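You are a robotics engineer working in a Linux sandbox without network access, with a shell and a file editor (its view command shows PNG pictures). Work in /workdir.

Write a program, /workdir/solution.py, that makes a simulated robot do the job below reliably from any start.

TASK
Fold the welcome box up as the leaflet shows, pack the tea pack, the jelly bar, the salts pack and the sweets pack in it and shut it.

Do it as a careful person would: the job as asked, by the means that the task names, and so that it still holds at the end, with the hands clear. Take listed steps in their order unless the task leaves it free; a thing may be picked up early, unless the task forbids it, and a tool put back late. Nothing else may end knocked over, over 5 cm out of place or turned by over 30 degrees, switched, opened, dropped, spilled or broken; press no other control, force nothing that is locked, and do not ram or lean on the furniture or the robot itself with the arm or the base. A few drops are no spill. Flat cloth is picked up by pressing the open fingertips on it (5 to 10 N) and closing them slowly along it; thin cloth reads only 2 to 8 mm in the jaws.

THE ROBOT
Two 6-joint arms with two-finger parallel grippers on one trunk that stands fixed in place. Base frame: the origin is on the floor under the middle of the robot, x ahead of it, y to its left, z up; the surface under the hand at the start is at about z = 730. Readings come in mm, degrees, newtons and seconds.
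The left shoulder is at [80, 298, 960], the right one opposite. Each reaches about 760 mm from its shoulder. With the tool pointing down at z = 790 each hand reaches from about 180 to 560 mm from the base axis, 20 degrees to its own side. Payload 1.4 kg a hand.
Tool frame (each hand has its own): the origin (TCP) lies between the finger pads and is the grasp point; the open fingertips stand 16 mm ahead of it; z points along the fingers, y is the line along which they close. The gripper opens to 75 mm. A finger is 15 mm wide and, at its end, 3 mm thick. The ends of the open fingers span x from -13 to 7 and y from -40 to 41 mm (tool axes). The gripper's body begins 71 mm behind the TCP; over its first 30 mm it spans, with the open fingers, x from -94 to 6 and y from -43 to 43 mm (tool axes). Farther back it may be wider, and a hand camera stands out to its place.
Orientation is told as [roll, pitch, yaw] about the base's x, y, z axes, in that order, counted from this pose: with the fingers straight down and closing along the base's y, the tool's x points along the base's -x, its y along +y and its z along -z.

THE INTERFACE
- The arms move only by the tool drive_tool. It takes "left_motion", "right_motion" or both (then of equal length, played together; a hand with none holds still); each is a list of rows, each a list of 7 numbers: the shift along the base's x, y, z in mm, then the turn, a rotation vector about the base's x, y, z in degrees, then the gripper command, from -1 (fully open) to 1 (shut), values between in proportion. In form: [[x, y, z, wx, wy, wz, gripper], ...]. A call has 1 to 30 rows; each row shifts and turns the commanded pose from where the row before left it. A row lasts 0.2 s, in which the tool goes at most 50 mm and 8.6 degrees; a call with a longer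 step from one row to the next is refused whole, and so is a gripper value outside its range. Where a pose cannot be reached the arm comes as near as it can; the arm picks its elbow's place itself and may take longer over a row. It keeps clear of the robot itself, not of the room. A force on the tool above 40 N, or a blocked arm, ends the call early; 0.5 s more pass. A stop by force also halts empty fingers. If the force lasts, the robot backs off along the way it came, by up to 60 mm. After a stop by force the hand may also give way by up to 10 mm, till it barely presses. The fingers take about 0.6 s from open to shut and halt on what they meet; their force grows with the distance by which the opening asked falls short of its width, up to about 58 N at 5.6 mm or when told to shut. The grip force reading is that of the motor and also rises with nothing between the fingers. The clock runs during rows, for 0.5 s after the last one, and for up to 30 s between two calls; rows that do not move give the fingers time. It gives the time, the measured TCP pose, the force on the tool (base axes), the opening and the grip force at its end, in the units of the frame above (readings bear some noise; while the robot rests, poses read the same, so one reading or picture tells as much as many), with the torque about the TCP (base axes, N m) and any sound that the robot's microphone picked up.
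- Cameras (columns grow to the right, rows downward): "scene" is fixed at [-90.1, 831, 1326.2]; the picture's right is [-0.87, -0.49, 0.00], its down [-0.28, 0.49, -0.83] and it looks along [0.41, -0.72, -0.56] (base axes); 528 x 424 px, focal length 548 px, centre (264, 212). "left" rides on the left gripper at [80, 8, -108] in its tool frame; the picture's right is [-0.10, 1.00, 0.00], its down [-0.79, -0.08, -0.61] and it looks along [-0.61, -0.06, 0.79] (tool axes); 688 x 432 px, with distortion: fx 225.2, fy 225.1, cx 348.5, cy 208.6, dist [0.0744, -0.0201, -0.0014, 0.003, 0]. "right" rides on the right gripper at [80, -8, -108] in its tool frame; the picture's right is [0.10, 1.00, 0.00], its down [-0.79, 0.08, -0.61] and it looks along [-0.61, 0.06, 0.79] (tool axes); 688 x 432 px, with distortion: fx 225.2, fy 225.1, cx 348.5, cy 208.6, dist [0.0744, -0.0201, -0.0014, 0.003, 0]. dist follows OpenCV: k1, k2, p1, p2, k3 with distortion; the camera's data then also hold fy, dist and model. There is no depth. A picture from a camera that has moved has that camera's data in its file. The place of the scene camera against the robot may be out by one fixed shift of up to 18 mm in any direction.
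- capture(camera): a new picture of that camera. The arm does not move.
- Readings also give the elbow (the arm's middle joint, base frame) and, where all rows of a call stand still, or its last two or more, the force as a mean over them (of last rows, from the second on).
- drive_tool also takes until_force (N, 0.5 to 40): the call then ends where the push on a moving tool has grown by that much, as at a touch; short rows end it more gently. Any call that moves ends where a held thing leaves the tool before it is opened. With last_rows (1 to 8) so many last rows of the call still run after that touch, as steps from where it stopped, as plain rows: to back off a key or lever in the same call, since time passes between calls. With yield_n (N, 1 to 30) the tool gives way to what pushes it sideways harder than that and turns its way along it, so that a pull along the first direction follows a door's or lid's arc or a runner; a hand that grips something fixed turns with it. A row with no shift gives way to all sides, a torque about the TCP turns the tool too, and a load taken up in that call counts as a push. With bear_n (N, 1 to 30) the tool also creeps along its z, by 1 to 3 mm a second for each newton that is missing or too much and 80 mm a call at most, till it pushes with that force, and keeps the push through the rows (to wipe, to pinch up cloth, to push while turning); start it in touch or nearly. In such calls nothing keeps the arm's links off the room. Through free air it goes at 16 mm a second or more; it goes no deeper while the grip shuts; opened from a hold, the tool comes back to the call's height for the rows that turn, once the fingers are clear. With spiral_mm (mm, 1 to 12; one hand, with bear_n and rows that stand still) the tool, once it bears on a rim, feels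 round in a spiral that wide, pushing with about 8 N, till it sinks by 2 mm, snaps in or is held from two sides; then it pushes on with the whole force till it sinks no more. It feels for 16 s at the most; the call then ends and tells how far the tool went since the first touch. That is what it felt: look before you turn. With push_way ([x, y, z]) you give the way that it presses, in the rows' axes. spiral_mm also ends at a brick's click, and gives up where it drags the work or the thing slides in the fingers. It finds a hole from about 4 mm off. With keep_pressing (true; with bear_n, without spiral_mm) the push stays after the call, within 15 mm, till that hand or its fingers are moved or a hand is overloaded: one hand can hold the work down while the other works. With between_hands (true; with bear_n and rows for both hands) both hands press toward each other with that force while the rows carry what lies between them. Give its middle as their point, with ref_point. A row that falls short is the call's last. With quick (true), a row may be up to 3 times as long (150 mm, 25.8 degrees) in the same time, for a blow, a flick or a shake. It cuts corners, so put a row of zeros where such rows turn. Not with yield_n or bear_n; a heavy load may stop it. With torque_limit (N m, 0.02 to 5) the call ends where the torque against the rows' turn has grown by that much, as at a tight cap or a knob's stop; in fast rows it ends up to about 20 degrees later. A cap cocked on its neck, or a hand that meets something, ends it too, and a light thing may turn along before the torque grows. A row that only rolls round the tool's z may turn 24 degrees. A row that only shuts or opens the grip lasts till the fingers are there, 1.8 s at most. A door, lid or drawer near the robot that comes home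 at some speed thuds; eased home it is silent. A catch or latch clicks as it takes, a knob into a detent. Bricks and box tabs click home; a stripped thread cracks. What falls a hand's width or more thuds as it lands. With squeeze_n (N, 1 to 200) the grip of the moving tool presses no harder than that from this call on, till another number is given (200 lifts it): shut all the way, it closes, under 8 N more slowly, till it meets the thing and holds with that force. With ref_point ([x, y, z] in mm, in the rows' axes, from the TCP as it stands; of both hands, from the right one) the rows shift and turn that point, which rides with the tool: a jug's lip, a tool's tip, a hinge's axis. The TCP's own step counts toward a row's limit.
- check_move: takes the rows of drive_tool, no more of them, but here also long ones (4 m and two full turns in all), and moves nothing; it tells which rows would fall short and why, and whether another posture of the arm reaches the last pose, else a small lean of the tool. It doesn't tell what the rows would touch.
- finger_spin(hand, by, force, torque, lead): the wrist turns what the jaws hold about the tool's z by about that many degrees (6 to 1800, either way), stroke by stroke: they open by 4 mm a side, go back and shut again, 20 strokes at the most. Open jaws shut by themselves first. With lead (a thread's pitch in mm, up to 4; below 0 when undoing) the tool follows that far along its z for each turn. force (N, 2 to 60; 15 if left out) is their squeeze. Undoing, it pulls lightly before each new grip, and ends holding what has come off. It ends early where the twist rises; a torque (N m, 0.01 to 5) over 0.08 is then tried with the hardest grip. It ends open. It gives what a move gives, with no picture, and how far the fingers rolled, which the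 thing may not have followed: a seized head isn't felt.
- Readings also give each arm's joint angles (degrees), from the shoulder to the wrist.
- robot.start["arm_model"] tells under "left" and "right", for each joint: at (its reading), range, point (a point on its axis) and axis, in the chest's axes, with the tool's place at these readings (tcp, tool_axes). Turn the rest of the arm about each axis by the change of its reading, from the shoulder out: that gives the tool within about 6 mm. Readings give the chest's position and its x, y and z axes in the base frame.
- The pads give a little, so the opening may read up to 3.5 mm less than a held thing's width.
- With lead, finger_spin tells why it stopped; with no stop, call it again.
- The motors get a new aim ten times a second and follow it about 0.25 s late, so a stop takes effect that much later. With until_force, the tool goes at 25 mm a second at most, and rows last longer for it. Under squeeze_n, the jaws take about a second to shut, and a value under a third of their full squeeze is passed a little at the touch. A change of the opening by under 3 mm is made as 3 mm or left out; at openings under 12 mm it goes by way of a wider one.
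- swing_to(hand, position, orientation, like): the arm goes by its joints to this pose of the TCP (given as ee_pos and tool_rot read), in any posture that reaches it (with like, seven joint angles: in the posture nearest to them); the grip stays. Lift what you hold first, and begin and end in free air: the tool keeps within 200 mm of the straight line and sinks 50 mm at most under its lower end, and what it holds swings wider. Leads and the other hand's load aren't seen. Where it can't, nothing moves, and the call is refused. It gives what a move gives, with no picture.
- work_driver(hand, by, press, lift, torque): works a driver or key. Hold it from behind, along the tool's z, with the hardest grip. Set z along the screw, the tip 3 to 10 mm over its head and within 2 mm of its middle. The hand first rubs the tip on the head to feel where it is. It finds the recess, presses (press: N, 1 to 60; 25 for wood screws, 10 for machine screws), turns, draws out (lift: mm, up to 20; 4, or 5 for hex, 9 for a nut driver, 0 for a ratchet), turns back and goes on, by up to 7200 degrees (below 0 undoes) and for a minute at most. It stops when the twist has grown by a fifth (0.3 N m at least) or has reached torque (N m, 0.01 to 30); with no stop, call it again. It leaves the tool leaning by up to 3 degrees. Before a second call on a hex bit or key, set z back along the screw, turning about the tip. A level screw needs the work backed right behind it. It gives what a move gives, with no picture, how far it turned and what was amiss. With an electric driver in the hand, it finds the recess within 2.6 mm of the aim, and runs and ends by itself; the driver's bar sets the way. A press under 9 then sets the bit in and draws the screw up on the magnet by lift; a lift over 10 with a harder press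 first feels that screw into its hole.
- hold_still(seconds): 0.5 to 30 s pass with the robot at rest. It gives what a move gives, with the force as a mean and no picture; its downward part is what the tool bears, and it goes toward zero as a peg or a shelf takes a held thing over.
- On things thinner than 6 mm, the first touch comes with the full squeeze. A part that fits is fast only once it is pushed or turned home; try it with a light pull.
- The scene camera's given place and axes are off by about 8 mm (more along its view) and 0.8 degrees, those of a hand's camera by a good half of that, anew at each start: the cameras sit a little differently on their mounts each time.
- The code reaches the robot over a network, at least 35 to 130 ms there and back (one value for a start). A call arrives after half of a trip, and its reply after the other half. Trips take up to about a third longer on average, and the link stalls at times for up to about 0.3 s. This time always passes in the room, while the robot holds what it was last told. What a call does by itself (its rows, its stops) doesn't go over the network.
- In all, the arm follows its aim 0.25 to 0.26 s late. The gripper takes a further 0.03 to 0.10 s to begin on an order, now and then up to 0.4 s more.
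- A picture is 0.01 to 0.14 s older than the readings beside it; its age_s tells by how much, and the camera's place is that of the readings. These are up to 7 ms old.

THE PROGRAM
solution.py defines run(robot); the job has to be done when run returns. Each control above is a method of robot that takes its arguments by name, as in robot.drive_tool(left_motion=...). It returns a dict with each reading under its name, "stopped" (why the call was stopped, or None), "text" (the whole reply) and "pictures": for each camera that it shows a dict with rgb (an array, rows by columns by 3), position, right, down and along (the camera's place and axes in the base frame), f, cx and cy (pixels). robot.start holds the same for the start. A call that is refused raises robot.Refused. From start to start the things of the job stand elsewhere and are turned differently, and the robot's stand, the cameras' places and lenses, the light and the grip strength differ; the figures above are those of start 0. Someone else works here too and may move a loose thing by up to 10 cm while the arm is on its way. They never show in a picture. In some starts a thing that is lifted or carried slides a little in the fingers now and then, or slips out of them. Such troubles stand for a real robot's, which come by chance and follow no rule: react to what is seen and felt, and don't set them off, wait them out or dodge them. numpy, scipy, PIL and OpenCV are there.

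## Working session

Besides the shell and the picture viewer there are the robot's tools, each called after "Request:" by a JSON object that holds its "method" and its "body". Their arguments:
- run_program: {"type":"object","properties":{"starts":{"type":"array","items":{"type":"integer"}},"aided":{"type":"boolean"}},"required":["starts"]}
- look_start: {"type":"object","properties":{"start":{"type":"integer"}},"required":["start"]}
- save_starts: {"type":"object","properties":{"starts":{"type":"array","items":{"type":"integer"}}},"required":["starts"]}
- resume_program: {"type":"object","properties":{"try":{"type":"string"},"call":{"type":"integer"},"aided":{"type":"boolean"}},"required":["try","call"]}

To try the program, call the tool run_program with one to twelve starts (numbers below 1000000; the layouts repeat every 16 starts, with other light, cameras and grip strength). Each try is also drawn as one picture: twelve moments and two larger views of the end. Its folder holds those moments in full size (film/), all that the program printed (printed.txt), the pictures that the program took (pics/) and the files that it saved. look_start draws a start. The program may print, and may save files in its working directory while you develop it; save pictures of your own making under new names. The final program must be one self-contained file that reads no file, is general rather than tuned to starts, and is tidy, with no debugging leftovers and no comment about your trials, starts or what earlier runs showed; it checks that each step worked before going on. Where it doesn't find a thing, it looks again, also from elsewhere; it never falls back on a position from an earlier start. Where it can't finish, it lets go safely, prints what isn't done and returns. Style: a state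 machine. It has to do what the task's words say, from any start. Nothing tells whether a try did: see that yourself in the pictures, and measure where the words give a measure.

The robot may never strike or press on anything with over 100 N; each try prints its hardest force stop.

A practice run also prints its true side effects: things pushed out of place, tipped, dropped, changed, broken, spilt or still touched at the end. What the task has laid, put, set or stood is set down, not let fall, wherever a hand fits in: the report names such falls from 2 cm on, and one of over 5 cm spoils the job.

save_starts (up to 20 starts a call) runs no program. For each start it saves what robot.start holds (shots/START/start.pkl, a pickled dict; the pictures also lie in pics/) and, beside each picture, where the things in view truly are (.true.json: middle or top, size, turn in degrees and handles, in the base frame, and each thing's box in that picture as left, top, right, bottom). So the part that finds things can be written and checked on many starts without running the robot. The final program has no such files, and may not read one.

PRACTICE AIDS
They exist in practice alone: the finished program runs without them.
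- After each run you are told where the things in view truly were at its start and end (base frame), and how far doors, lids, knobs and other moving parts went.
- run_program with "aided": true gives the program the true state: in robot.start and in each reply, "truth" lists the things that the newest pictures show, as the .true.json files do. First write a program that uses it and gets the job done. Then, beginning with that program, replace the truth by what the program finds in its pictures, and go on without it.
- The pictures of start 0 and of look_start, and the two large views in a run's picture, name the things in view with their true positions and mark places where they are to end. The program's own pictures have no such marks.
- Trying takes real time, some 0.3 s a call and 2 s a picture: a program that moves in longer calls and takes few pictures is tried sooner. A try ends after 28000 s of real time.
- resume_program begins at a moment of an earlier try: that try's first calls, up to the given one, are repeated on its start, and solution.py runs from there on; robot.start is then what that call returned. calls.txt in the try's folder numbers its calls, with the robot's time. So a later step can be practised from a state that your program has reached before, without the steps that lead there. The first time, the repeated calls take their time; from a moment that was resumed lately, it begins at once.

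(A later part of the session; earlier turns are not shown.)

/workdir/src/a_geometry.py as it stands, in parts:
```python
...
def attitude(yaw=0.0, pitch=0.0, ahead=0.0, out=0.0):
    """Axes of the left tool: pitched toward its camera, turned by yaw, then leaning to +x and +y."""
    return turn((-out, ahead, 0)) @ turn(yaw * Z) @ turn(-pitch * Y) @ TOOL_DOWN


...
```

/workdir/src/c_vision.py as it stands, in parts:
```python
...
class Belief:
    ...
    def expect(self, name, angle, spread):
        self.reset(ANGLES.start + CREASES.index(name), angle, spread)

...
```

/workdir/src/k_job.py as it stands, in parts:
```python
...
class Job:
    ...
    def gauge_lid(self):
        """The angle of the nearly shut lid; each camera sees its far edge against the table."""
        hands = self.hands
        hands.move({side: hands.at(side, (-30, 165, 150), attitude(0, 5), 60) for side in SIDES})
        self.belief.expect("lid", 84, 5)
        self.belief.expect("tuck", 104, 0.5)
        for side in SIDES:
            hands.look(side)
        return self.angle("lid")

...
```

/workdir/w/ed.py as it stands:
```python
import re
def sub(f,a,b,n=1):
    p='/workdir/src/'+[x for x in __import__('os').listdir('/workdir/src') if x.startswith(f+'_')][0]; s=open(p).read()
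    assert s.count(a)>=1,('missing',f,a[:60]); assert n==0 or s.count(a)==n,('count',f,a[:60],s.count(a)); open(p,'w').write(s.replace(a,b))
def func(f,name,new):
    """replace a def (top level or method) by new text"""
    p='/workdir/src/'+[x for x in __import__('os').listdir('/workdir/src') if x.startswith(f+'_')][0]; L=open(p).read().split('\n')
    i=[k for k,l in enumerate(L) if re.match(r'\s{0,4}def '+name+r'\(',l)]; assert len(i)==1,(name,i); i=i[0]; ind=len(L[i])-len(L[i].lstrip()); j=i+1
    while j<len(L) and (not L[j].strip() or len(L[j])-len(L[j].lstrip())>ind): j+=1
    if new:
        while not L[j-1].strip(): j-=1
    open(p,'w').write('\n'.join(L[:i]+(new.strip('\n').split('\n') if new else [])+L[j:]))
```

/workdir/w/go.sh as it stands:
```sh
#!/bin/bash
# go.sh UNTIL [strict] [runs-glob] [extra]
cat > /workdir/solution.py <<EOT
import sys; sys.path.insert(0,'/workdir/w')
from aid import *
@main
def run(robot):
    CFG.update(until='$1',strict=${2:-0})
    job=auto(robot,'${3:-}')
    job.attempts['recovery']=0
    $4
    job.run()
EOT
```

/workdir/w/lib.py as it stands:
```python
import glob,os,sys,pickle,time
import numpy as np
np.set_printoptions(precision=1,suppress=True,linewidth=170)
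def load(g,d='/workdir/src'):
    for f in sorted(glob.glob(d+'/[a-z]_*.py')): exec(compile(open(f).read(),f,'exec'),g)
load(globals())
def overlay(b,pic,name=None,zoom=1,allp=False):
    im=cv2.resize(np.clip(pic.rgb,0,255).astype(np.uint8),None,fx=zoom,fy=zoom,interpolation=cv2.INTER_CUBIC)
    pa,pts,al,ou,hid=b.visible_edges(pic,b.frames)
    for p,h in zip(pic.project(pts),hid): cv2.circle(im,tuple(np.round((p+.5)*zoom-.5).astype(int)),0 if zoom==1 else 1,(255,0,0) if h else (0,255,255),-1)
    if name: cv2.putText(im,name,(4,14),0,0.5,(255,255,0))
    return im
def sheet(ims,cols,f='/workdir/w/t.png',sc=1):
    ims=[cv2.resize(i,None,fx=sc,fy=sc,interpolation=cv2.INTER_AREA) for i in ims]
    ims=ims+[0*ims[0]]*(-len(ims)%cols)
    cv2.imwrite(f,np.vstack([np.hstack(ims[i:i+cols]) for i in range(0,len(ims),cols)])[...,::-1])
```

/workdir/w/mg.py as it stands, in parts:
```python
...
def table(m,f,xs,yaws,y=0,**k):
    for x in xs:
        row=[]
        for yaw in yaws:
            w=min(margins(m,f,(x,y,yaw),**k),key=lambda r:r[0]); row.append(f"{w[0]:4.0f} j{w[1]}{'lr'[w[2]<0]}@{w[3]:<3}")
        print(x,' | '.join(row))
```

```bash
cd /workdir; cat w/aid.py; cat w/rp.py w/rr.py w/ov.py; cat src/b_carton.py
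```

```text
"""dev wrapper: logging, truth, checkpoints"""
import sys; sys.path.insert(0,'/workdir/w')
from lib import *
import builtins,re,traceback
def short(n):
    w=n.replace('welcome box ','').split(); return ''.join(x[0] for x in w).upper() if len(w)>1 or w[0]!='lid' else 'LID'
def fm(v): return '('+' '.join(f'{round(x)}' for x in v)+')'
def cname(n):
    return {'front':'FW','back':'BW','lid':'LID','tuck':'TF'}[n] if isinstance(n,str) else 'LR'[n[1]<0]+{'front ear':'FE','back ear':'BE','wing':'LW','outer':'OW','top':'WT','inner':'IW'}[n[0]]
class Spy:
    def __init__(s,robot):
        s.r=robot; s.start=robot.start; s.Refused=robot.Refused; s.n=0; s.T={}; s.now=[]; s.t=0; s.note(robot.start)
    def note(s,r):
        s.t=r.get('time_s',s.t)
        if r.get('truth'):
            s.now=r['truth']
            for t in r['truth']: s.T[t['name']]=t
    def __getattr__(s,k):
        f=getattr(s.r,k)
        def g(**kw):
            try: r=f(**kw)
            finally: s.n+=1
            s.note(r); s.last=r; return r
        return g
    def A(s,T=None): return {short(t['name']):t['now'] for t in (s.now if T is None else T) if 'now' in t}
    def ang(s):
        b=s.T.get('welcome box')
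        if not b: return ''
        return f"B{fm(np.array(b['centre'])-(0,0,731))}{wrap(b['yaw']+90):.0f}"+(f"/{b['tilt']}" if b['tilt'] else '')+' '+' '.join(f"{k}={v:.0f}" for k,v in sorted(s.A().items()) if abs(v)>2.5)
def where():
    f=sys._getframe(2)
    while f.f_code.co_filename.endswith(('d_motion.py','aid.py')) or f.f_code.co_name[0]=='<': f=f.f_back
    return f'{f.f_code.co_name}:{f.f_lineno}'
_drive,_look,_picture,_review,_step,_spot,_inspect=Hands.drive,Hands.look,Hands.picture,Hands.review,Job.step,Pack.spot,Job.inspect
CFG=dict(until=None,job=None,strict=0)
def drive(s,rows,opt):
    goals=dict(s.goal); c=s.clicks
    nt=s.note; first=[]
    def note(r):
        nt(r)
        if not first:
            first.append(r); first.append(' | '.join(f"{NAME[h][0]}{fm(s.point(h))} e{fm(s.miss(h))} F{fm(s.arms[h].force)}"+(f" w{s.arms[h].width:.1f}" if 0.5<s.arms[h].width<74 else '') for h in rows)+' '+s.robot.ang())
        return r
    s.note=note
    try: ok=_drive(s,rows,opt)
    finally: del s.note
    r=first[0]
    print(' ',s.robot.n,where(),first[1],r.get('heard',''))
    if not ok: print('!!',s.robot.n,where(),(r['stopped'] or '')[:70],*(fm(r[NAME[h]+'_contact_force']) for h in SIDES),' '.join(l[l.find('row'):][:130] for l in r['text'].split('\n') if 'out of reach' in l))
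    return ok
def picture(s,side):
    p=_picture(s,side); n=p.n=s.robot.n; p.truth=s.robot.now
    pickle.dump(dict(side=side,state=dump(s),truth=s.robot.now,where=where(),data={k:v for k,v in s.robot.last['pictures'][NAME[side]].items()}),open(f'p{n:03d}.pkl','wb'))
    return p
def perr(s):
    t=s.robot.T.get('welcome box'); b=s.belief
    return fm(np.r_[b.place[:2]-t['centre'][:2],wrap(b.place[3]-t['yaw']-90)]) if t else ''
def look(s,side):
    p0=s.here(side).point; p=_look(s,side); b=s.belief
    cv2.imwrite(f'o{p.n:03d}.jpg',overlay(b,p,f'{p.n} {NAME[side]}')[...,::-1]); A=s.robot.A()
    print(' ',p.n,where(),'look',NAME[side][0],'d',fm(s.here(side).point-p0),'err',perr(s),' '.join(f'{cname(n)}~{b.angle(n):.0f}/{A[cname(n)]:.0f}' for n in CREASES if cname(n) in A and abs(b.angle(n)-A[cname(n)])>4))
    return p
def review(s,pictures,creases=(),places=None,needed=.3):
    pickle.dump(dict(state=dump(s),pics=[p.n for p in pictures],creases=creases,places=places,needed=needed),open(f'r{pictures[0].n:03d}.pkl','wb'))
    ok=_review(s,pictures,creases,places,needed); b=s.belief; A={}
    for p in pictures: cv2.imwrite(f'o{p.n:03d}.jpg',overlay(b,p,f'{p.n} {NAME[p.side]}')[...,::-1]); A.update(s.robot.A(p.truth))
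    print('=',pictures[0].n,'review',f'{b.agreement:.2f}','' if ok else 'LOST','err',perr(s),' '.join(f"{cname(n)}~{b.angle(n):.0f}/{A.get(cname(n),np.nan):.0f}" for n in CREASES if n in creases and max(abs(b.angle(n)),abs(A.get(cname(n),0)))>3 or abs(b.angle(n)-A.get(cname(n),b.angle(n)))>6))
    return ok
def spot(s,pictures,*a):
    ok=_spot(s,pictures,*a); t=CFG['job'].hands.robot.T.get(s.name)
    if ok or not a: print('  spot',s.name[:3],*((fm(s.place),f'{s.doubt:.1f}','err',fm(np.r_[s.place[:2]-t['centre'][:2],wrap(s.place[2]-t['yaw'],180)]) if t else '') if ok else ['none']))
    return ok
def step(s):
    r=s.hands.robot; CFG['job']=s
    pickle.dump(dict(job=dumpjob(s),n=r.n,t=r.t,T=r.T),open(f'mark_{r.n}.pkl','wb')); n=r.n; st=s.state
    if CFG['until'] and s.state.name==CFG['until']: s.state=State.DONE; return
    if CFG['strict'] and s.attempts['recovery']>=CFG['strict']: s.state=State.DONE; return
    _step(s)
    if r.n>n: print('#',st.name,f'{n}-{r.n} t={r.t:.0f}',r.ang())
Hands.drive,Hands.look,Hands.picture,Hands.review,Job.step,Pack.spot=drive,look,picture,review,step,spot
def dump(s): return pickle.dumps({k:v for k,v in s.__dict__.items() if k not in('robot','reply','note')})
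def undump(robot,blob):
    s=Hands.__new__(Hands); s.__dict__.update(pickle.loads(blob)); s.robot=robot; return s
def dumpjob(j): return dump(j.hands),pickle.dumps({k:v for k,v in j.__dict__.items() if k not in('hands','belief')})
def resume(robot,run,n):
    m=pickle.load(open(glob.glob(f'/workdir/runs/{run}*/mark_{n}.pkl')[0],'rb')); robot.n=m['n']; robot.T={**m['T'],**robot.T}
    j=Job(robot); j.hands=undump(robot,m['job'][0]); j.belief=j.hands.belief; j.__dict__.update(pickle.loads(m['job'][1])); fresh(j); CFG['job']=j; return j
def main(f):
    def run(robot):
        o=open('out.txt','w',buffering=1); p=builtins.print
        builtins.print=lambda *a,**k: p(*a,**{**k,'file':o})
        try: f(Spy(robot))
        except Exception: print('EXC',traceback.format_exc())
        builtins.print=p
    return run
def auto(robot,runs='*'):
    """fresh job, or the checkpoint whose time matches the resumed moment"""
    t=robot.start['time_s']
    if t<1: return Job(robot)
    best=None
    for f in glob.glob(f'/workdir/runs/{runs}*/mark_*.pkl'):
        m=pickle.load(open(f,'rb'))
        d=abs(m['t']-t)
        if d<40:
            a=pickle.loads(m['job'][0])['arms']; d=d*.2+sum(np.abs(a[s].joints-np.array(robot.start[NAME[s]+'_joint angles'])[JOINTS]).sum() for s in SIDES)
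            if best is None or d<best[0]: best=(d,f,m)
    print('resume',best[:2]); m=best[2]; robot.n=m['n']; robot.T={**m['T'],**robot.T}
    j=Job(robot); j.hands=undump(robot,m['job'][0]); j.belief=j.hands.belief; j.__dict__.update(pickle.loads(m['job'][1])); fresh(j); CFG['job']=j; return j

def fresh(j):
    old={p.name:p for p in j.packs}; j.packs=all_packs()
    for p in j.packs: p.place,p.doubt=old[p.name].place,old[p.name].doubt
    j.packed=[p for p in j.packs if p.name in [q.name for q in j.packed]]
    h=Hands(j.hands.robot)
    for k,v in h.__dict__.items(): j.hands.__dict__.setdefault(k,v)
from aid import *
import aid
def loadp(run,n):
    m=pickle.load(open(f'/workdir/runs/{run}/p{n:03d}.pkl','rb')); h=undump(None,m['state']); p=Picture(m['data'],m['side'],h.balance.get(m['side'])); h.belief.aim(p); return h,p,m
from rp import *
def rerun(run,n,fix=None,draw=None):
    m=pickle.load(open(f'/workdir/runs/{run}/r{n:03d}.pkl','rb')); h=undump(None,m['state']); b=h.belief; ps=[]; A={}
    for k in m['pics']:
        q=pickle.load(open(f'/workdir/runs/{run}/p{k:03d}.pkl','rb')); p=Picture(q['data'],q['side'],h.balance.get(q['side'])); b.aim(p); ps.append(p); A.update({short(t['name']):t['now'] for t in q['truth'] if 'now' in t})
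    cr=list(m['creases']); cr=fix(b,cr) if fix else cr; t=time.time(); ex={c:b.angle(c) for c in cr}
    ok=b.review(ps,cr,m['places'],m['needed'])
    print(run,n,f'{b.agreement:.2f} {time.time()-t:.0f}s',fm(b.place[[0,1,3]]),' '.join(f"{cname(c)} {ex[c]:.0f}>{b.angle(c):.0f}/{A.get(cname(c),np.nan):.0f}" for c in cr))
    if draw is not None: draw+=[overlay(b,p,f'{run} {n}') for p in ps]
    return h,ps
if __name__=='__main__':
    D=[]
    for a in sys.argv[1:]: r,n=a.split(':'); rerun(r,int(n),draw=D)
    sheet(D,2 if len(D)<5 else 4,sc=1 if len(D)<5 else .6)
from lib import *
ims=[]
for a in sys.argv[3:]:
    r,n=a.split(':'); f=glob.glob(f'/workdir/runs/{r}/o{int(n):03d}.jpg')
    if f: im=cv2.imread(f[0])[...,::-1].copy()
    else: im=pickle.load(open(f'/workdir/runs/{r}/p{int(n):03d}.pkl','rb'))['data']['rgb'].copy()
    cv2.putText(im,a,(4,30),0,.5,(255,255,0)); ims.append(im)
sheet(ims,int(sys.argv[1]),sc=float(sys.argv[2]))


# ----------------------------------------------------------------------------- the carton

CARD = 1.6
BASE_X, BASE_Y, WALL = 56.0, 93.0, 57.0


def both_halves(half):
    return half + [(x, -y) for x, y in reversed(half)]


def die_line():
    """name: (parent, point on its crease, direction away from the crease, outline), all as lying flat.

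    The carton's frame lies in the middle of its base, x toward the lid and y to the left.
    """
    panels = {
        "base": (None, None, None, both_halves([(-56, 93), (56, 93)])),
        "front": ("base", (-56, 0), -X, both_halves([(-112.7, 11), (-112.7, 90.5), (-56, 90.5)])),
        "back": ("base", (56, 0), X, both_halves([(56, 90.5), (113, 90.5)])),
        "lid": ("back", (113, 0), X, both_halves([(113, 85), (222.6, 85)])),
        "tuck": ("lid", (222.6, 0), X, both_halves([(222.6, 80.3), (255, 80.3), (265, 77.6), (272.6, 70), (275.3, 60)])),
    }
    ear = [(58, 90.5), (61, 140.5), (95.7, 140.5), (109.7, 116), (111.7, 90.5)]
    for side in SIDES:
        for name, parent, crease, outline in (
            ("front ear", "front", 90.5, [(-x, y) for x, y in ear]),
            ("back ear", "back", 90.5, ear),
            ("wing", "lid", 85, [(116, 85), (117, 92), (121, 100), (128, 109), (140, 119.5), (161, 132.8),
                                 (202.3, 132.8), (219, 85)]),
            ("outer", "base", 93, [(-56, 93), (-56, 150), (56, 150), (56, 93)]),
            ("top", ("outer", side), 150, [(-53, 150), (-53, 155), (53, 155), (53, 150)]),
            ("inner", ("top", side), 155, [(-53, 155), (-50, 209), (-18, 209), (18, 209), (50, 209), (53, 155)]),
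        ):
            panels[name, side] = (parent, (0, side * crease), side * Y, [(x, side * y) for x, y in outline])
    return panels


PANELS = die_line()
CREASES = [name for name in PANELS if name != "base"]
OUTLINES = [np.array([(*corner, 0) for corner in panel[3]], float) for panel in PANELS.values()]
OUTLINE_SPANS = list(pairwise(np.cumsum([0] + [len(outline) for outline in OUTLINES])))


def lineage(name):
    return [] if name == "base" else lineage(PANELS[name][0]) + [name]


def fold(place, angles):
    """Frame (axes, origin) of each panel, for a carton at place = (x, y, z, yaw)."""
    frames = {"base": (turn(place[3] * Z), place[:3])}
    for name, angle in zip(CREASES, angles):
        parent, point, away, _ = PANELS[name]
        axes, origin = frames[parent]
        point, bend = vec(*point, 0), turn(vec(away[1], -away[0], 0) * angle)
        frames[name] = axes @ bend, origin + axes @ (point - bend @ point)
    return frames


def crease_line(frames, name):
    _, point, away, _ = PANELS[name]
    axes, origin = frames[name]
    return axes @ np.cross(away, Z), origin + axes @ vec(*point, 0)


def edge_samples(step=4.0):
    """Points along all edges: their panel, place, outward direction, and whether the edge is a cut one."""
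    rows = []
    for index, (name, (_, _, _, outline)) in enumerate(PANELS.items()):
        corners = np.array(outline, float)
        for a, b in zip(corners, np.roll(corners, -1, axis=0)):
            length = np.linalg.norm(b - a)
            along = (b - a) / length
            normal = vec(along[1], -along[0])
            normal *= np.sign(normal @ (a - corners.mean(axis=0)))
            for distance in np.arange(2.5, length - 2.4, step):
                point = a + along * distance
                if name == "front" and point[0] < -100 and abs(point[1]) < 13:
                    continue
                if name[0] == "inner" and abs(point[1]) > 208 and 16 < abs(point[0]) < 41:
                    continue
                rows.append((index, *point, *normal, 0))
    for x in (-37, -33, -29, -25, -21, 21, 25, 29, 33, 37):
        for side in SIDES:
            rows += [(0, x, side * 85, 0, side, 1), (0, x, side * 89.5, 0, -side, 1)]
    rows = np.array(rows)
    flat = np.zeros(len(rows))
    return rows[:, 0].astype(int), np.c_[rows[:, 1:3], flat], np.c_[rows[:, 3:5], flat], rows[:, 5] > 0


EDGE_PANEL, EDGE_POINT, EDGE_NORMAL, EDGE_SLOT = edge_samples()
MOVED_BY = np.array([[crease in lineage(name) for crease in CREASES] for name in PANELS])


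def first_hit(frames, eye, points, skip=None):
    """How far along the rays from eye to points the nearest panel lies (1 = at the point, inf = none)."""
    nearest = np.full(len(points), np.inf)
    for index, (name, (_, _, _, outline)) in enumerate(PANELS.items()):
        axes, origin = frames[name]
        start, rays = (eye - origin) @ axes, (points - eye) @ axes
        share = -start[2] / np.where(np.abs(rays[:, 2]) < 1e-9, 1e-9, rays[:, 2])
        spots = start[:2] + rays[:, :2] * share[:, None]
        corners = np.array(outline, float)
        sides = np.roll(corners, -1, axis=0) - corners
        offsets = spots[:, None] - corners
        sense = sides[:, 0] * offsets[..., 1] - sides[:, 1] * offsets[..., 0]
        inside = ((sense >= 0).all(axis=1) | (sense <= 0).all(axis=1)) & (share > 0)
        if skip is not None:
            inside &= skip != index
        nearest = np.where(inside, np.minimum(nearest, share), nearest)
    return nearest
```

```bash
cd /workdir; cat src/d_motion.py src/j_lid.py; ls runs | tail -20
```

```text
# ----------------------------------------------------------------------------- moving

MIRROR = np.diag([1.0, -1.0, 1.0])
ROW_TIME, CALL_ROWS = 0.2, 30


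class Goal:
    """Where a point of the tool (its anchor) truly is to be, and the force that it is to press with there."""

    def __init__(self, point, frame, width, anchor=TIP, push=(0, 0, 0)):
        self.point, self.frame, self.width = np.array(point, float), frame, width
        self.anchor, self.push = np.array(anchor, float), np.array(push, float)

    @property
    def tcp(self):
        return self.point - self.frame @ self.anchor

    def shifted(self, by=(0, 0, 0), width=None, push=(0, 0, 0)):
        return Goal(self.point + by, self.frame, self.width if width is None else width, self.anchor, push)


class Hands:
    """Moves the arms to goals and keeps the belief up to date."""

    def __init__(self, robot):
        self.robot = robot
        self.arms = {side: Arm(side, robot.start) for side in SIDES}
        self.belief = Belief(self.arms)
        self.balance, self.clicks = {}, 0
        self.goal = {side: self.here(side) for side in SIDES}

    def here(self, side, anchor=TIP):
        tcp, frame = self.belief.true_pose(side)
        return Goal(tcp + frame @ anchor, frame, self.arms[side].told_width, anchor)

    def at(self, side, point, frame, width, finger=0, push=(0, 0, 0), anchor=TIP):
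        """A goal in the carton's frame (z from the table), given for the left hand and mirrored for the right."""
        place, flip = self.belief.place, np.eye(3) if side == LEFT else MIRROR
        axes = turn(place[3] * Z) @ flip
        return Goal(place[:3] + axes @ point - CARD / 2 * Z, axes @ frame @ flip, width,
                    flip @ (anchor + finger * width / 2 * Y), axes @ push)

    def local(self, side, point):
        """The inverse of at, for a point."""
        place = self.belief.place
        return (point - place[:3] + CARD / 2 * Z) @ turn(place[3] * Z) * vec(1, side, 1)

    def plan(self, side, goals, margin=0):
        """The poses that the arm has to be told for these goals, and the worst miss among them."""
        arm, poses, worst = self.arms[side], [], 0.0
        joints = arm.joints
        for goal in goals:
            true, miss = arm.solve(goal.tcp, goal.frame, joints)
            joints = true - self.belief.joint_error(side, true - self.belief.joint_error(side, true))
            _, _, axes, pivots = arm.chain(true)
            told = joints + np.cross(axes, goal.point - pivots) @ goal.push / STIFFNESS
            worst = max(worst, miss + 3 * np.abs(told - np.clip(told, *(arm.limits + (margin, -margin)).T)).max())
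            poses.append((*arm.chain(told)[:2], goal.width))
        return poses, worst

    def reaches(self, side, *goals):
        """Whether the arm can go through these goals with its joints off their stops and clear of the trunk."""
        poses, miss = self.plan(side, goals, margin=3)
        cameras = [goal.tcp + goal.frame @ CAMERA for goal in goals]
        if miss > 1 or any(x < 200 and z < TABLE + 135 for x, _, z in cameras):
            return False
        rows = [[*(b[0] - a[0]), *turn_vector(b[1] @ a[1].T), -1] for a, b in pairwise([self.arms[side].told] + poses)]
        return "every row is in reach" in self.robot.check_move(**{NAME[side] + "_motion": np.array(rows).tolist()})["text"]

    def move(self, paths, speed=180.0, spin=42.0, rest=0, persist=3, **options):
        """Play paths = {side: goal or goals}; paths of equal length keep in step."""
        paths = {side: path if isinstance(path, list) else [path] for side, path in paths.items()}
        legs = {}
        for side, path in paths.items():
            poses, arm = self.plan(side, path)[0], self.arms[side]
            legs[side] = [(b[0] - a[0], turn_vector(b[1] @ a[1].T), a[2], b[2])
                          for a, b in zip([(*arm.told, arm.told_width)] + poses, poses)]
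        counts = {side: [int(np.ceil(max(np.linalg.norm(leg[0]) / speed, np.linalg.norm(leg[1]) / spin,
                                         abs(leg[3] - leg[2]) / 125, 0.01) / ROW_TIME)) for leg in legs[side]]
                  for side in paths}
        if len({len(path) for path in paths.values()}) == 1:
            counts = dict.fromkeys(paths, np.max(list(counts.values()), axis=0))
        rows = {side: [[*(shift / count), *(rotation / count), 1 - 2 * np.clip(width / OPEN, 0, 1)]
                       for (shift, rotation, first, last), count in zip(legs[side], counts[side])
                       for width in np.linspace(first, last, count + 1)[1:]] for side in paths}
        length = max(map(len, rows.values())) + rest
        for side in paths:
            rows[side] += [[0.0] * 6 + rows[side][-1][6:]] * (length - len(rows[side]))
            self.goal[side] = paths[side][-1]
        for first in range(0, length, CALL_ROWS):
            if self.drive({side: rows[side][first:first + CALL_ROWS] for side in paths}, options):
                continue
            if not (self.let_slip and persist):
                raise Interrupted(self.stop or "a pose was out of reach")
            row = first + int(re.search(r"row (\d+)", self.let_slip).group(1))
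            self.press_again([side for side in SIDES if side not in paths])
            left = {side: path[min(np.searchsorted(np.cumsum(counts[side]), row), len(path) - 1):]
                    for side, path in paths.items()}
            return self.move(left, speed, spin, rest, persist - 1, **options)

    def press_again(self, sides):
        """A stop takes the push off a hand that holds the carton down."""
        for side in sides:
            goal = self.goal[side]
            if np.linalg.norm(goal.push) > 1:
                self.move({side: goal}, speed=100)

    def drive(self, rows, options):
        """One call of drive_tool; False if it was stopped or fell short."""
        motions = {NAME[side] + "_motion": np.array(rows[side], float).tolist() for side in rows}
        reply = self.note(self.robot.drive_tool(**motions, **options))
        self.stop = reply["stopped"]
        self.let_slip = reply["stopped"] if "left the tool" in (reply["stopped"] or "") else None
        short = "hand out of reach" in reply["text"]
        for side, arm in self.arms.items():
            for row in rows.get(side, []):
                arm.told = arm.told[0] + row[:3], turn(row[3:6]) @ arm.told[1]
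                arm.told_width = (1 - row[6]) * OPEN / 2
            if self.stop:
                arm.told = arm.pose
        if short or self.stop and not self.let_slip:
            for side in rows:
                self.regain(side)
        return not (short or self.stop)

    def note(self, reply):
        for arm in self.arms.values():
            arm.read(reply)
        self.reply = reply
        self.clicks += str(reply.get("heard", "")).count("click")
        return reply

    def wait(self, seconds):
        self.note(self.robot.hold_still(seconds=seconds))

    def regain(self, side):
        """After a stop the commanded pose is unknown: come free, and give the arm its pose anew."""
        arm = self.arms[side]
        if arm.width > 0.5 and not self.laden(side):
            arm.told_width = min(OPEN, arm.width + 45)
        rows = [[*(-step * arm.pose[1][:, 2]), 0, 0, 0, 1 - 2 * arm.told_width / OPEN] for step in (0, 0, 0, 10, 10)]
        self.note(self.robot.drive_tool(**{arm.name + "_motion": np.array(rows).tolist()}))
        arm.told = arm.pose
        try:
            self.note(self.robot.swing_to(hand=arm.name, position=self.reply[arm.name + "_ee_pos"],
                                          orientation=self.reply[arm.name + "_tool_rot"],
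                                          like=self.reply[arm.name + "_joint angles"]))
        except self.robot.Refused:
            pass
        self.goal[side] = self.here(side)

    def laden(self, side):
        """Whether the fingers are shut on something as thick as a pack."""
        return self.arms[side].told_width < 1 and self.arms[side].width > 24

    def miss(self, side):
        """Where the anchor of the latest goal truly is, from that goal."""
        return self.here(side, self.goal[side].anchor).point - self.goal[side].point

    def settle(self, side, tolerance=1.5):
        """Make up for what friction in the joints has left of the way."""
        goal, extra = self.goal[side], np.zeros(3)
        for _ in range(2):
            miss = self.miss(side)
            if np.linalg.norm(miss) < tolerance:
                break
            extra -= miss
            self.move({side: goal.shifted(extra)})
            self.goal[side] = goal

    def press_on(self, side, direction, tolerance=1.5):
        """Carry on until the anchor has got to its goal along this direction (carton's frame)."""
        goal, way, extra = self.goal[side], self.at(side, Z, TOOL_DOWN, 0, push=direction).push, 0
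        for _ in range(2):
            short = -self.miss(side) @ way
            if short < tolerance:
                break
            extra += short
            self.move({side: goal.shifted(extra * way, push=goal.push)}, speed=60)
            self.goal[side] = goal

    def point(self, side):
        """Where the anchor of the latest goal is in the carton's frame."""
        return self.local(side, self.here(side, self.goal[side].anchor).point)

    def picture(self, side):
        data = self.robot.capture(camera=NAME[side])["pictures"][NAME[side]]
        picture = Picture(data, side, self.balance.get(side))
        self.belief.aim(picture)
        return picture

    def look(self, side):
        """Take a picture and learn from it where the hand and the carton are; Interrupted if it isn't there."""
        picture, belief = self.picture(side), self.belief
        belief.loosen(1, 0.4)
        before = belief.state.copy(), belief.cov.copy()
        agree, total = belief.fit(picture)
        if total > 60 and agree < 0.25 * total:
            belief.state, belief.cov = before
            if not belief.review([picture]):
                raise Interrupted("the carton isn't where it was")
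        self.learn(picture)
        return picture

    def review(self, pictures, creases=(), places=None, needed=0.3):
        if not self.belief.review(pictures, creases, places, needed):
            return False
        for picture in pictures:
            self.learn(picture)
        return True

    def learn(self, picture):
        """The fingertips tell how the camera sits on the hand, the carton's base tells its colour cast."""
        side, belief = picture.side, self.belief
        if self.arms[side].width > 40:
            belief.fit_fingertips(picture)
            belief.aim(picture)
        floor = np.array(list(product(range(-45, 46, 10), range(-75, 76, 10), [0])))
        floor = floor @ turn(belief.place[3] * Z).T + belief.place[:3]
        pixels = picture.project(floor[picture.shows(floor) & ~belief.behind_hands(picture, floor)])
        if side not in self.balance and len(pixels) > 30:
            gains = BROWN / np.median([sample(picture.raw[..., k], pixels) for k in range(3)], axis=1)
            self.balance[side] = gains / gains[1]


# ----------------------------------------------------------------------------- wings, tuck and lid

LID_LENGTH = 109.6
LID_PLACE = vec(364, 0, -2)


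def lid_axes(hands, lid):
    """Middle of the lid's crease, and the directions up the lid and away from its inner face."""
    back = hands.belief.angle("back")
    return (vec(BASE_X, 0, CARD / 2) + WALL * wall_axes(BACK, back)[0], *wall_axes(BACK, back + lid))


def roll_wings(hands, top=120, rest=65):
    """Pinch both wings and bend them in by turns, each hand holding the carton for the other."""
    crease, up, inward = lid_axes(hands, hands.belief.angle("lid"))
    first = {side: hands.belief.angle(("wing", side)) for side in SIDES}

    def pose(side, wing, width=0, back=0, press=0):
        along = Y * cosd(wing) + inward * sind(wing)
        z, x = -(up + along) * np.sqrt(0.5), (along - up) * np.sqrt(0.5)
        point = crease + 85 * Y + 78 * up + 30 * along - back * z
        return hands.at(side, point, np.array([x, np.cross(z, x), z]).T, width, 0, -press * Z, MID)

    hands.move({side: pose(side, first[side], 50, 65) for side in SIDES})
    for side in SIDES:
        hands.look(side)
    hands.move({side: pose(side, first[side], 50) for side in SIDES}, speed=80)
    hands.move({side: [pose(side, first[side], width) for width in (25, 0)] for side in SIDES}, rest=1, squeeze_n=30)
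    keys = [(first[LEFT], first[RIGHT]), (50, 50), (top, 50), (rest, rest), (rest - 10, top), (rest, rest)]
    for start, end in pairwise(keys):
        hands.move({side: [pose(side, wing, press=1) for wing in np.linspace(start[index], end[index], 5)[1:]]
                    for index, side in enumerate(SIDES)}, rest=3)
    hands.move({side: [pose(side, rest, 24), pose(side, rest, 24, 60)] for side in SIDES}, squeeze_n=200)
    for side in SIDES:
        hands.belief.expect(("wing", side), 62, 7)


def flatten_wings(hands, top):
    """From both sides at once, press the wings nearly flat against the lid, so that they spring back to square."""
    crease, up, inward = lid_axes(hands, hands.belief.angle("lid"))
    first, root = np.mean([hands.belief.angle(("wing", side)) for side in SIDES]), crease + 85 * Y + 56 * up

    def pose(side, wing, push=0, out=0):
        point = root + 36 * (Y * cosd(wing) + inward * sind(wing)) + 1.5 * (Y * sind(wing) - inward * cosd(wing))
        width = root[0] - point[0] + np.interp(wing, (90, 130), (14, 1))
        return hands.at(side, point + out * Y, attitude(-90, 60), max(width, 0), -1, -push * sind(wing) * Y)

    hands.move({side: pose(side, first, 0, 70) for side in SIDES}, speed=140)
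    for side in SIDES:
        hands.look(side)
    hands.move({side: pose(side, first, 0, 15) for side in SIDES}, speed=120)
    hands.move({side: [pose(side, wing, np.interp(wing, (first, 110), (1, 4))) for wing in np.linspace(first, top, 9)]
                for side in SIDES}, speed=60)
    hands.wait(2)
    hands.move({side: [pose(side, wing) for wing in np.linspace(top, 90, 4)] + [pose(side, 90, 0, 70)] for side in SIDES},
               speed=90)
    for side in SIDES:
        hands.belief.expect(("wing", side), 94, 7)


def on_tuck(hands, side, lid, tuck, roll, width=0, push=0, down=0, away=0):
    """The rear finger on the back of the tuck flap, pushing that flap and down the lid."""
    crease, up, _ = lid_axes(hands, lid)
    along, face = lid_axes(hands, lid + tuck)[1:]
    frame = attitude(-90, 30, -roll)
    point = crease + LID_LENGTH * up + 32 * along + 4 * Y - away * frame[:, 2] - CARD / 2 * face
    return hands.at(side, point, frame, width, int(width < 45), push * face - down * up)


def astride(hands, side, lid, tuck, down=0, pull=0, radius=32, spare=0, above=0):
    """The fingers astride the tuck flap's crease: the front one on the flap, the rear one on the back of the lid."""
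    crease, up, inward = lid_axes(hands, lid)
    along, face = lid_axes(hands, lid + tuck)[1:]
    ahead = np.clip(33 - lid, -22, 6)
    to_flap, to_lid = 180 - lid - tuck - ahead, lid + ahead
    width = radius * (sind(to_flap) + cosd(to_flap) * sind(to_lid) / cosd(to_lid)) + CARD + spare
    point = crease + LID_LENGTH * up + radius * along - CARD / 2 * face + above * Z
    return hands.at(side, point, attitude(-90, 25, ahead), min(width, OPEN), -1, pull * inward - down * up)


def on_lid(hands, side, lid, push=0, off=0, ahead=0, width=68):
    """The rear finger on the back of the lid."""
    crease, up, inward = lid_axes(hands, lid)
    return hands.at(side, crease + 68 * up - (1 + off) * inward, attitude(-90, 25, ahead), width, 1, push * inward)


def over_lid(hands, side):
    return hands.at(side, (-10, 150, 235), attitude(-90, 35), 50)


def fold_tuck(hands, side):
    """Pinch the upright tuck flap and bend it past square; it has to stay springy to hold the lid shut."""
    def pose(tuck, width=0, **more):
        return on_tuck(hands, side, lid, tuck, tuck, width, **more)

    lid, first = hands.belief.angle("lid"), hands.belief.angle("tuck")
    hands.move({side: over_lid(hands, side)})
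    hands.move({side: pose(first, 50, away=50)})
    hands.look(side)
    hands.move({side: pose(first, 50)}, speed=80)
    hands.move({side: pose(first)}, rest=2, squeeze_n=45)
    if hands.arms[side].width < 0.5:
        raise Interrupted("the tuck flap isn't in the fingers")
    hands.move({side: [pose(tuck, down=7) for tuck in np.linspace(first, 68, 7)]}, speed=80, spin=35)
    keys = (0, 78, 64, 8, 0, 6), (0, 90, 60, 13, 0, 5), (2, 104, 58, 20, 3.8), (4, 116, 55, 40, 4.3)
    hands.move({side: [on_tuck(hands, side, *key) for key in keys]}, speed=60, spin=25, rest=5, squeeze_n=200)
    hands.move({side: [on_tuck(hands, side, 0, tuck, 50, 40) for tuck in (95, 65)] + [on_tuck(hands, side, 0, 60, 45, 50, away=45)]},
               speed=100)
    hands.belief.expect("tuck", 64, 5)


def lead_tuck_in(hands, side, low=70):
    """Hold the tuck flap and the lid as one and lead the flap in behind the front wall; False if it doesn't go in."""
    def pose(lid, tuck, *forces, **more):
        return astride(hands, side, lid, tuck, *forces, **more)

    first = max(hands.belief.angle("lid"), 0)
    hands.move({side: pose(first, 90, spare=18, above=55)})
    hands.look(side)
    hands.move({side: pose(first, 90, spare=13, above=24)}, speed=100)
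    hands.move({side: [pose(first, 100, 1.4, spare=9), pose(first, 114, 2.7, spare=1)]}, speed=50)
    for lids in np.split(np.linspace(first, low, 9)[1:], 4):
        hands.move({side: [pose(lid, 114, np.interp(lid, (10, 45), (2.3, 1.2)), 0.3 + lid / 80) for lid in lids]}, speed=60)
    hands.press_on(side, lid_axes(hands, low)[2], 3)
    hands.move({side: [on_lid(hands, side, low + 1, 2.2, 0, -10, 56), on_lid(hands, side, 80, 3)]}, speed=50)
    return hands.miss(side)[2] < 8


def press_lid(hands, side):
    hands.move({side: [on_lid(hands, side, 86, 5), on_lid(hands, side, 91, 18)]}, speed=60, rest=10)


def leave_lid(hands, side):
    goal = hands.here(side, hands.goal[side].anchor)
    hands.move({side: [goal, goal.shifted(25 * Z)]}, speed=70)
    hands.move({side: over_lid(hands, side)})
074_start8
075_start13
075_start29
075_start61
076_start10
077_start0
077_start1
077_start10
077_start7
078_start0
079_start0
080_start0
081_start0
082_start0
083_start0
084_start0
085_start0
086_start0
087_start0
088_start0
```

```bash
cd /workdir/w; python ov.py 2 1 088_start0:513 088_start0:514 087_start0:515 086_start0:518
```

```text
(no output)
```

View /workdir/w/t.png

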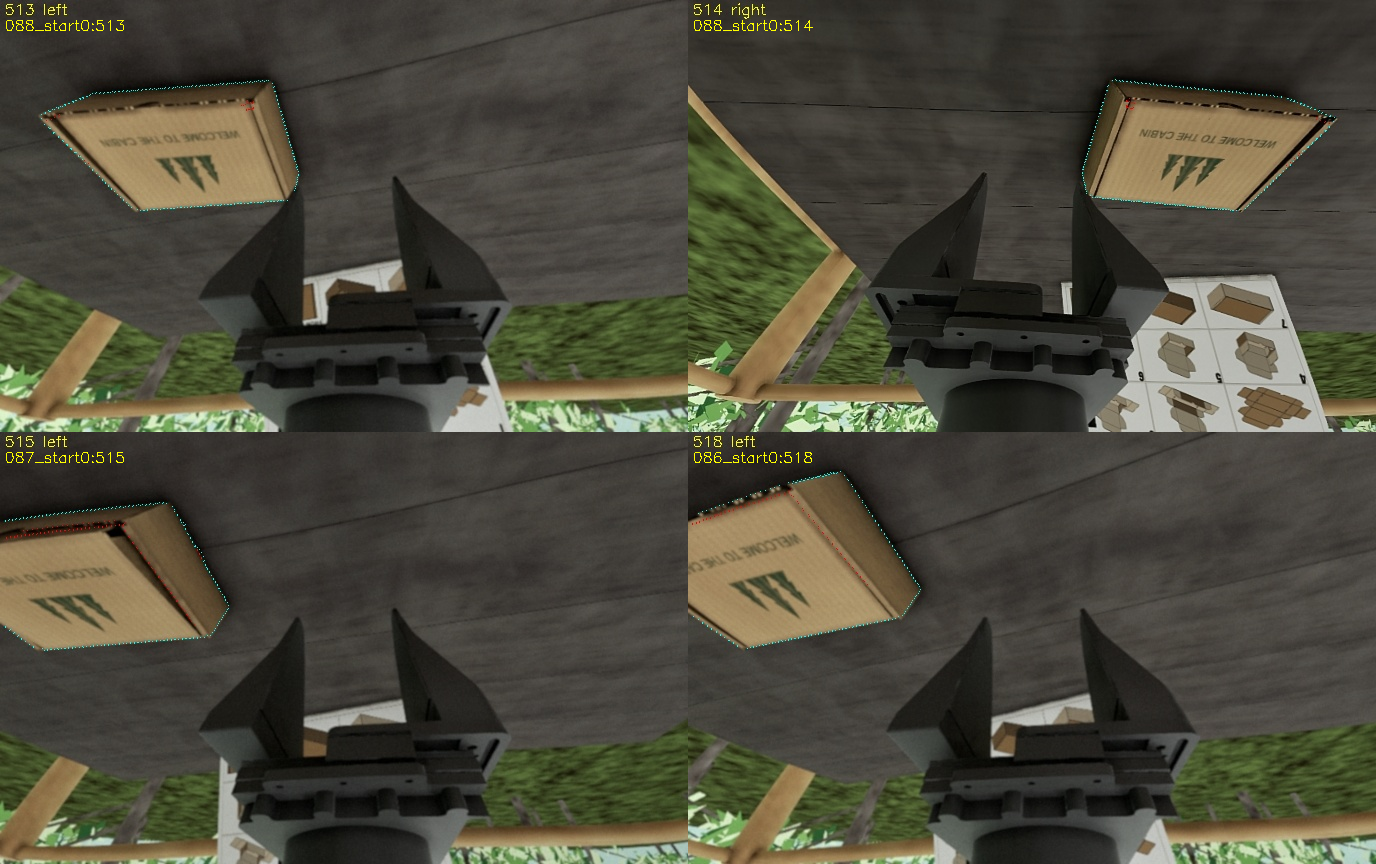

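```bash
cd /workdir/w; python - <<'E'
from ed import *
sub('k','hands.at(side, (-30, 165, 150), attitude(0, 5), 60)','hands.at(side, (-45, 185, 32), attitude(-40), 60)')
sub('k','''each camera sees its far edge against the table."""''','''from low at its side, each camera sees its far edge against the table."""''')
sub('k','self.belief.expect("lid", 84, 5)','self.belief.expect("lid", 86, 4)')
E
cd ..; cat src/a_geometry.py; cat w/mg.py | head -60; bash w/go.sh DONE 4
```

```text
import re
from collections import Counter
from enum import Enum
from itertools import pairwise, product

import cv2
import numpy as np
from scipy import ndimage
from scipy.optimize import least_squares
from scipy.spatial.distance import cdist
from scipy.spatial.transform import Rotation

LEFT, RIGHT = 1, -1
SIDES = (LEFT, RIGHT)
FRONT, BACK = -1, 1
NAME = {LEFT: "left", RIGHT: "right"}
X, Y, Z = np.eye(3)
TABLE = 730.0
TOOL_DOWN = np.diag([-1.0, 1.0, -1.0])


class Trouble(Exception):
    """The job can't be finished."""


class Interrupted(Exception):
    """A step went wrong and has to be begun anew."""


# ----------------------------------------------------------------------------- geometry

def vec(*values):
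    return np.array(values, float)


def sind(angle):
    return np.sin(np.radians(angle))


def cosd(angle):
    return np.cos(np.radians(angle))


def wrap(angle, period=360.0):
    return (angle + period / 2) % period - period / 2


def turn(vector):
    """Rotation matrix of a rotation vector in degrees."""
    return cv2.Rodrigues(np.radians(np.asarray(vector, float)))[0]


def turn_vector(matrix):
    return Rotation.from_matrix(matrix).as_rotvec(degrees=True)


def attitude(yaw=0.0, pitch=0.0, ahead=0.0, out=0.0):
    """Axes of the left tool: pitched toward its camera, turned by yaw, then leaning to +x and +y."""
    return turn((-out, ahead, 0)) @ turn(yaw * Z) @ turn(-pitch * Y) @ TOOL_DOWN


# ----------------------------------------------------------------------------- arm

JOINTS = [0, 1, 3, 4, 5, 6]
STRAIGHTEST = 36    # with the elbow straighter than this, its reading can't be trusted
OPEN = 75.0
TIP, MID, HEEL = vec(6.5, 0, 14.5), vec(-1, 0, 14.5), vec(-8.5, 0, 14.5)    # across the end of a finger
PAD, SEEN_TIP, CAMERA = vec(-1, 0, 11), vec(7, 0, 12.5), vec(80, 0, -108)
STIFFNESS = np.radians(vec(80, 80, 80, 10, 10, 10)) * 1000


class Arm:
    """Kinematics of one arm, its latest readings and what it was last told."""

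    def __init__(self, side, start):
        self.side, self.name = side, NAME[side]
        model, chest = start["arm_model"][self.name], np.array(start["chest position"])
        self.zero = np.array(model["at"])[JOINTS]
        self.limits = np.array(model["range"], float)[JOINTS]
        self.limits[2, 0] = STRAIGHTEST
        self.points = np.array(model["point"])[JOINTS] + chest
        axes = np.array(model["axis"])[JOINTS]
        self.axes = axes / np.linalg.norm(axes, axis=1)[:, None]
        self.home = np.array(model["tcp"]) + chest
        self.home_axes = Rotation.from_matrix(np.array(model["tool_axes"]).T).as_matrix()
        self.read(start)
        self.told, self.told_width = self.pose, self.width

    def read(self, reply):
        self.joints = np.array(reply[self.name + "_joint angles"])[JOINTS]
        angles = Rotation.from_euler("xyz", reply[self.name + "_tool_rot"], degrees=True)
        self.pose = np.array(reply[self.name + "_ee_pos"]), angles.as_matrix() @ TOOL_DOWN
        self.force = np.array(reply[self.name + "_contact_force"])
        self.width = reply[self.name + "_gripper_width"]

    def chain(self, joints):
        """TCP, tool axes, and the axis and a point of each joint."""
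        frame, shift, axes, points = np.eye(3), np.zeros(3), [], []
        for axis, point, angle in zip(self.axes, self.points, joints - self.zero):
            axes.append(frame @ axis)
            points.append(frame @ point + shift)
            frame = frame @ turn(axis * angle)
            shift = points[-1] - frame @ point
        return frame @ self.home + shift, frame @ self.home_axes, np.array(axes), np.array(points)

    def solve(self, tcp, frame, joints):
        """Joint angles for a pose, from a nearby guess, and how far they miss it."""
        weight = vec(1, 1, 1, 3, 3, 3)
        for _ in range(40):
            at, at_frame, axes, points = self.chain(joints)
            miss = np.r_[tcp - at, turn_vector(frame @ at_frame.T)] * weight
            if np.abs(miss).max() < 0.1:
                break
            jac = np.vstack([np.radians(np.cross(axes, at - points)).T, axes.T]) * weight[:, None]
            step = np.linalg.solve(jac.T @ jac + 0.05 * np.eye(6), jac.T @ miss)
            joints = np.clip(joints + step * min(1, 20 / np.abs(step).max()), *self.limits.T)
        return joints, np.linalg.norm(miss)

    def sag_levers(self, joints):
        """Level distance (in units of 100 mm) of the hand's weight from each joint's axis."""
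        tcp, frame, axes, points = self.chain(joints)
        return np.sum(np.cross(tcp + frame @ vec(-35, 0, -110) - points, -Z) * axes, axis=1) / 100
"""joint margins of a routine's goals, offline"""
import sys; sys.path.insert(0,'/workdir/w')
from aid import *
import copy
def job_at(run,n):
    m=pickle.load(open(glob.glob(f'/workdir/runs/{run}*/mark_{n}.pkl')[0],'rb'))
    return m
class Stub(Hands):
    def move(s,paths,*a,**k):
        for side,path in paths.items():
            arm=s.arms[side]
            for g in (path if isinstance(path,list) else [path]):
                lim=arm.limits; arm.limits=lim+(-25,25); arm.limits[2,0]=5
                true,miss=arm.solve(g.tcp,g.frame,arm.joints); arm.limits=lim
                j=true-(s.belief.joint_error(side,true) if s.err else 0)
                _,_,ax,pv=arm.chain(true); told=j+np.cross(ax,g.point-pv)@g.push/STIFFNESS
                m=np.minimum(told-lim[:,0],lim[:,1]-told); cam=g.tcp+g.frame@CAMERA
                s.log.append((m.min()-miss,int(m.argmin()),side,sys._getframe(1).f_lineno,told,cam,g,s.belief.frames))
                arm.joints=j; arm.width=max(g.width,1.5); s.goal[side]=g
    def look(s,side): pass
    def wait(s,t): pass
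    def settle(s,*a): pass
    def press_on(s,*a): pass
def margins(m,f,place,err=False,angles={}):
    s=Stub.__new__(Stub); s.__dict__.update(pickle.loads(m['job'][0])); s.log=[]; s.err=err
    s.belief.place[[0,1,3]]=place
    for k,v in angles.items(): s.belief.expect(k,v,1)
    try: f(s)
    except Interrupted: pass
    return s.log
def table(m,f,xs,yaws,y=0,**k):
    for x in xs:
        row=[]
        for yaw in yaws:
            w=min(margins(m,f,(x,y,yaw),**k),key=lambda r:r[0]); row.append(f"{w[0]:4.0f} j{w[1]}{'lr'[w[2]<0]}@{w[3]:<3}")
        print(x,' | '.join(row))
```

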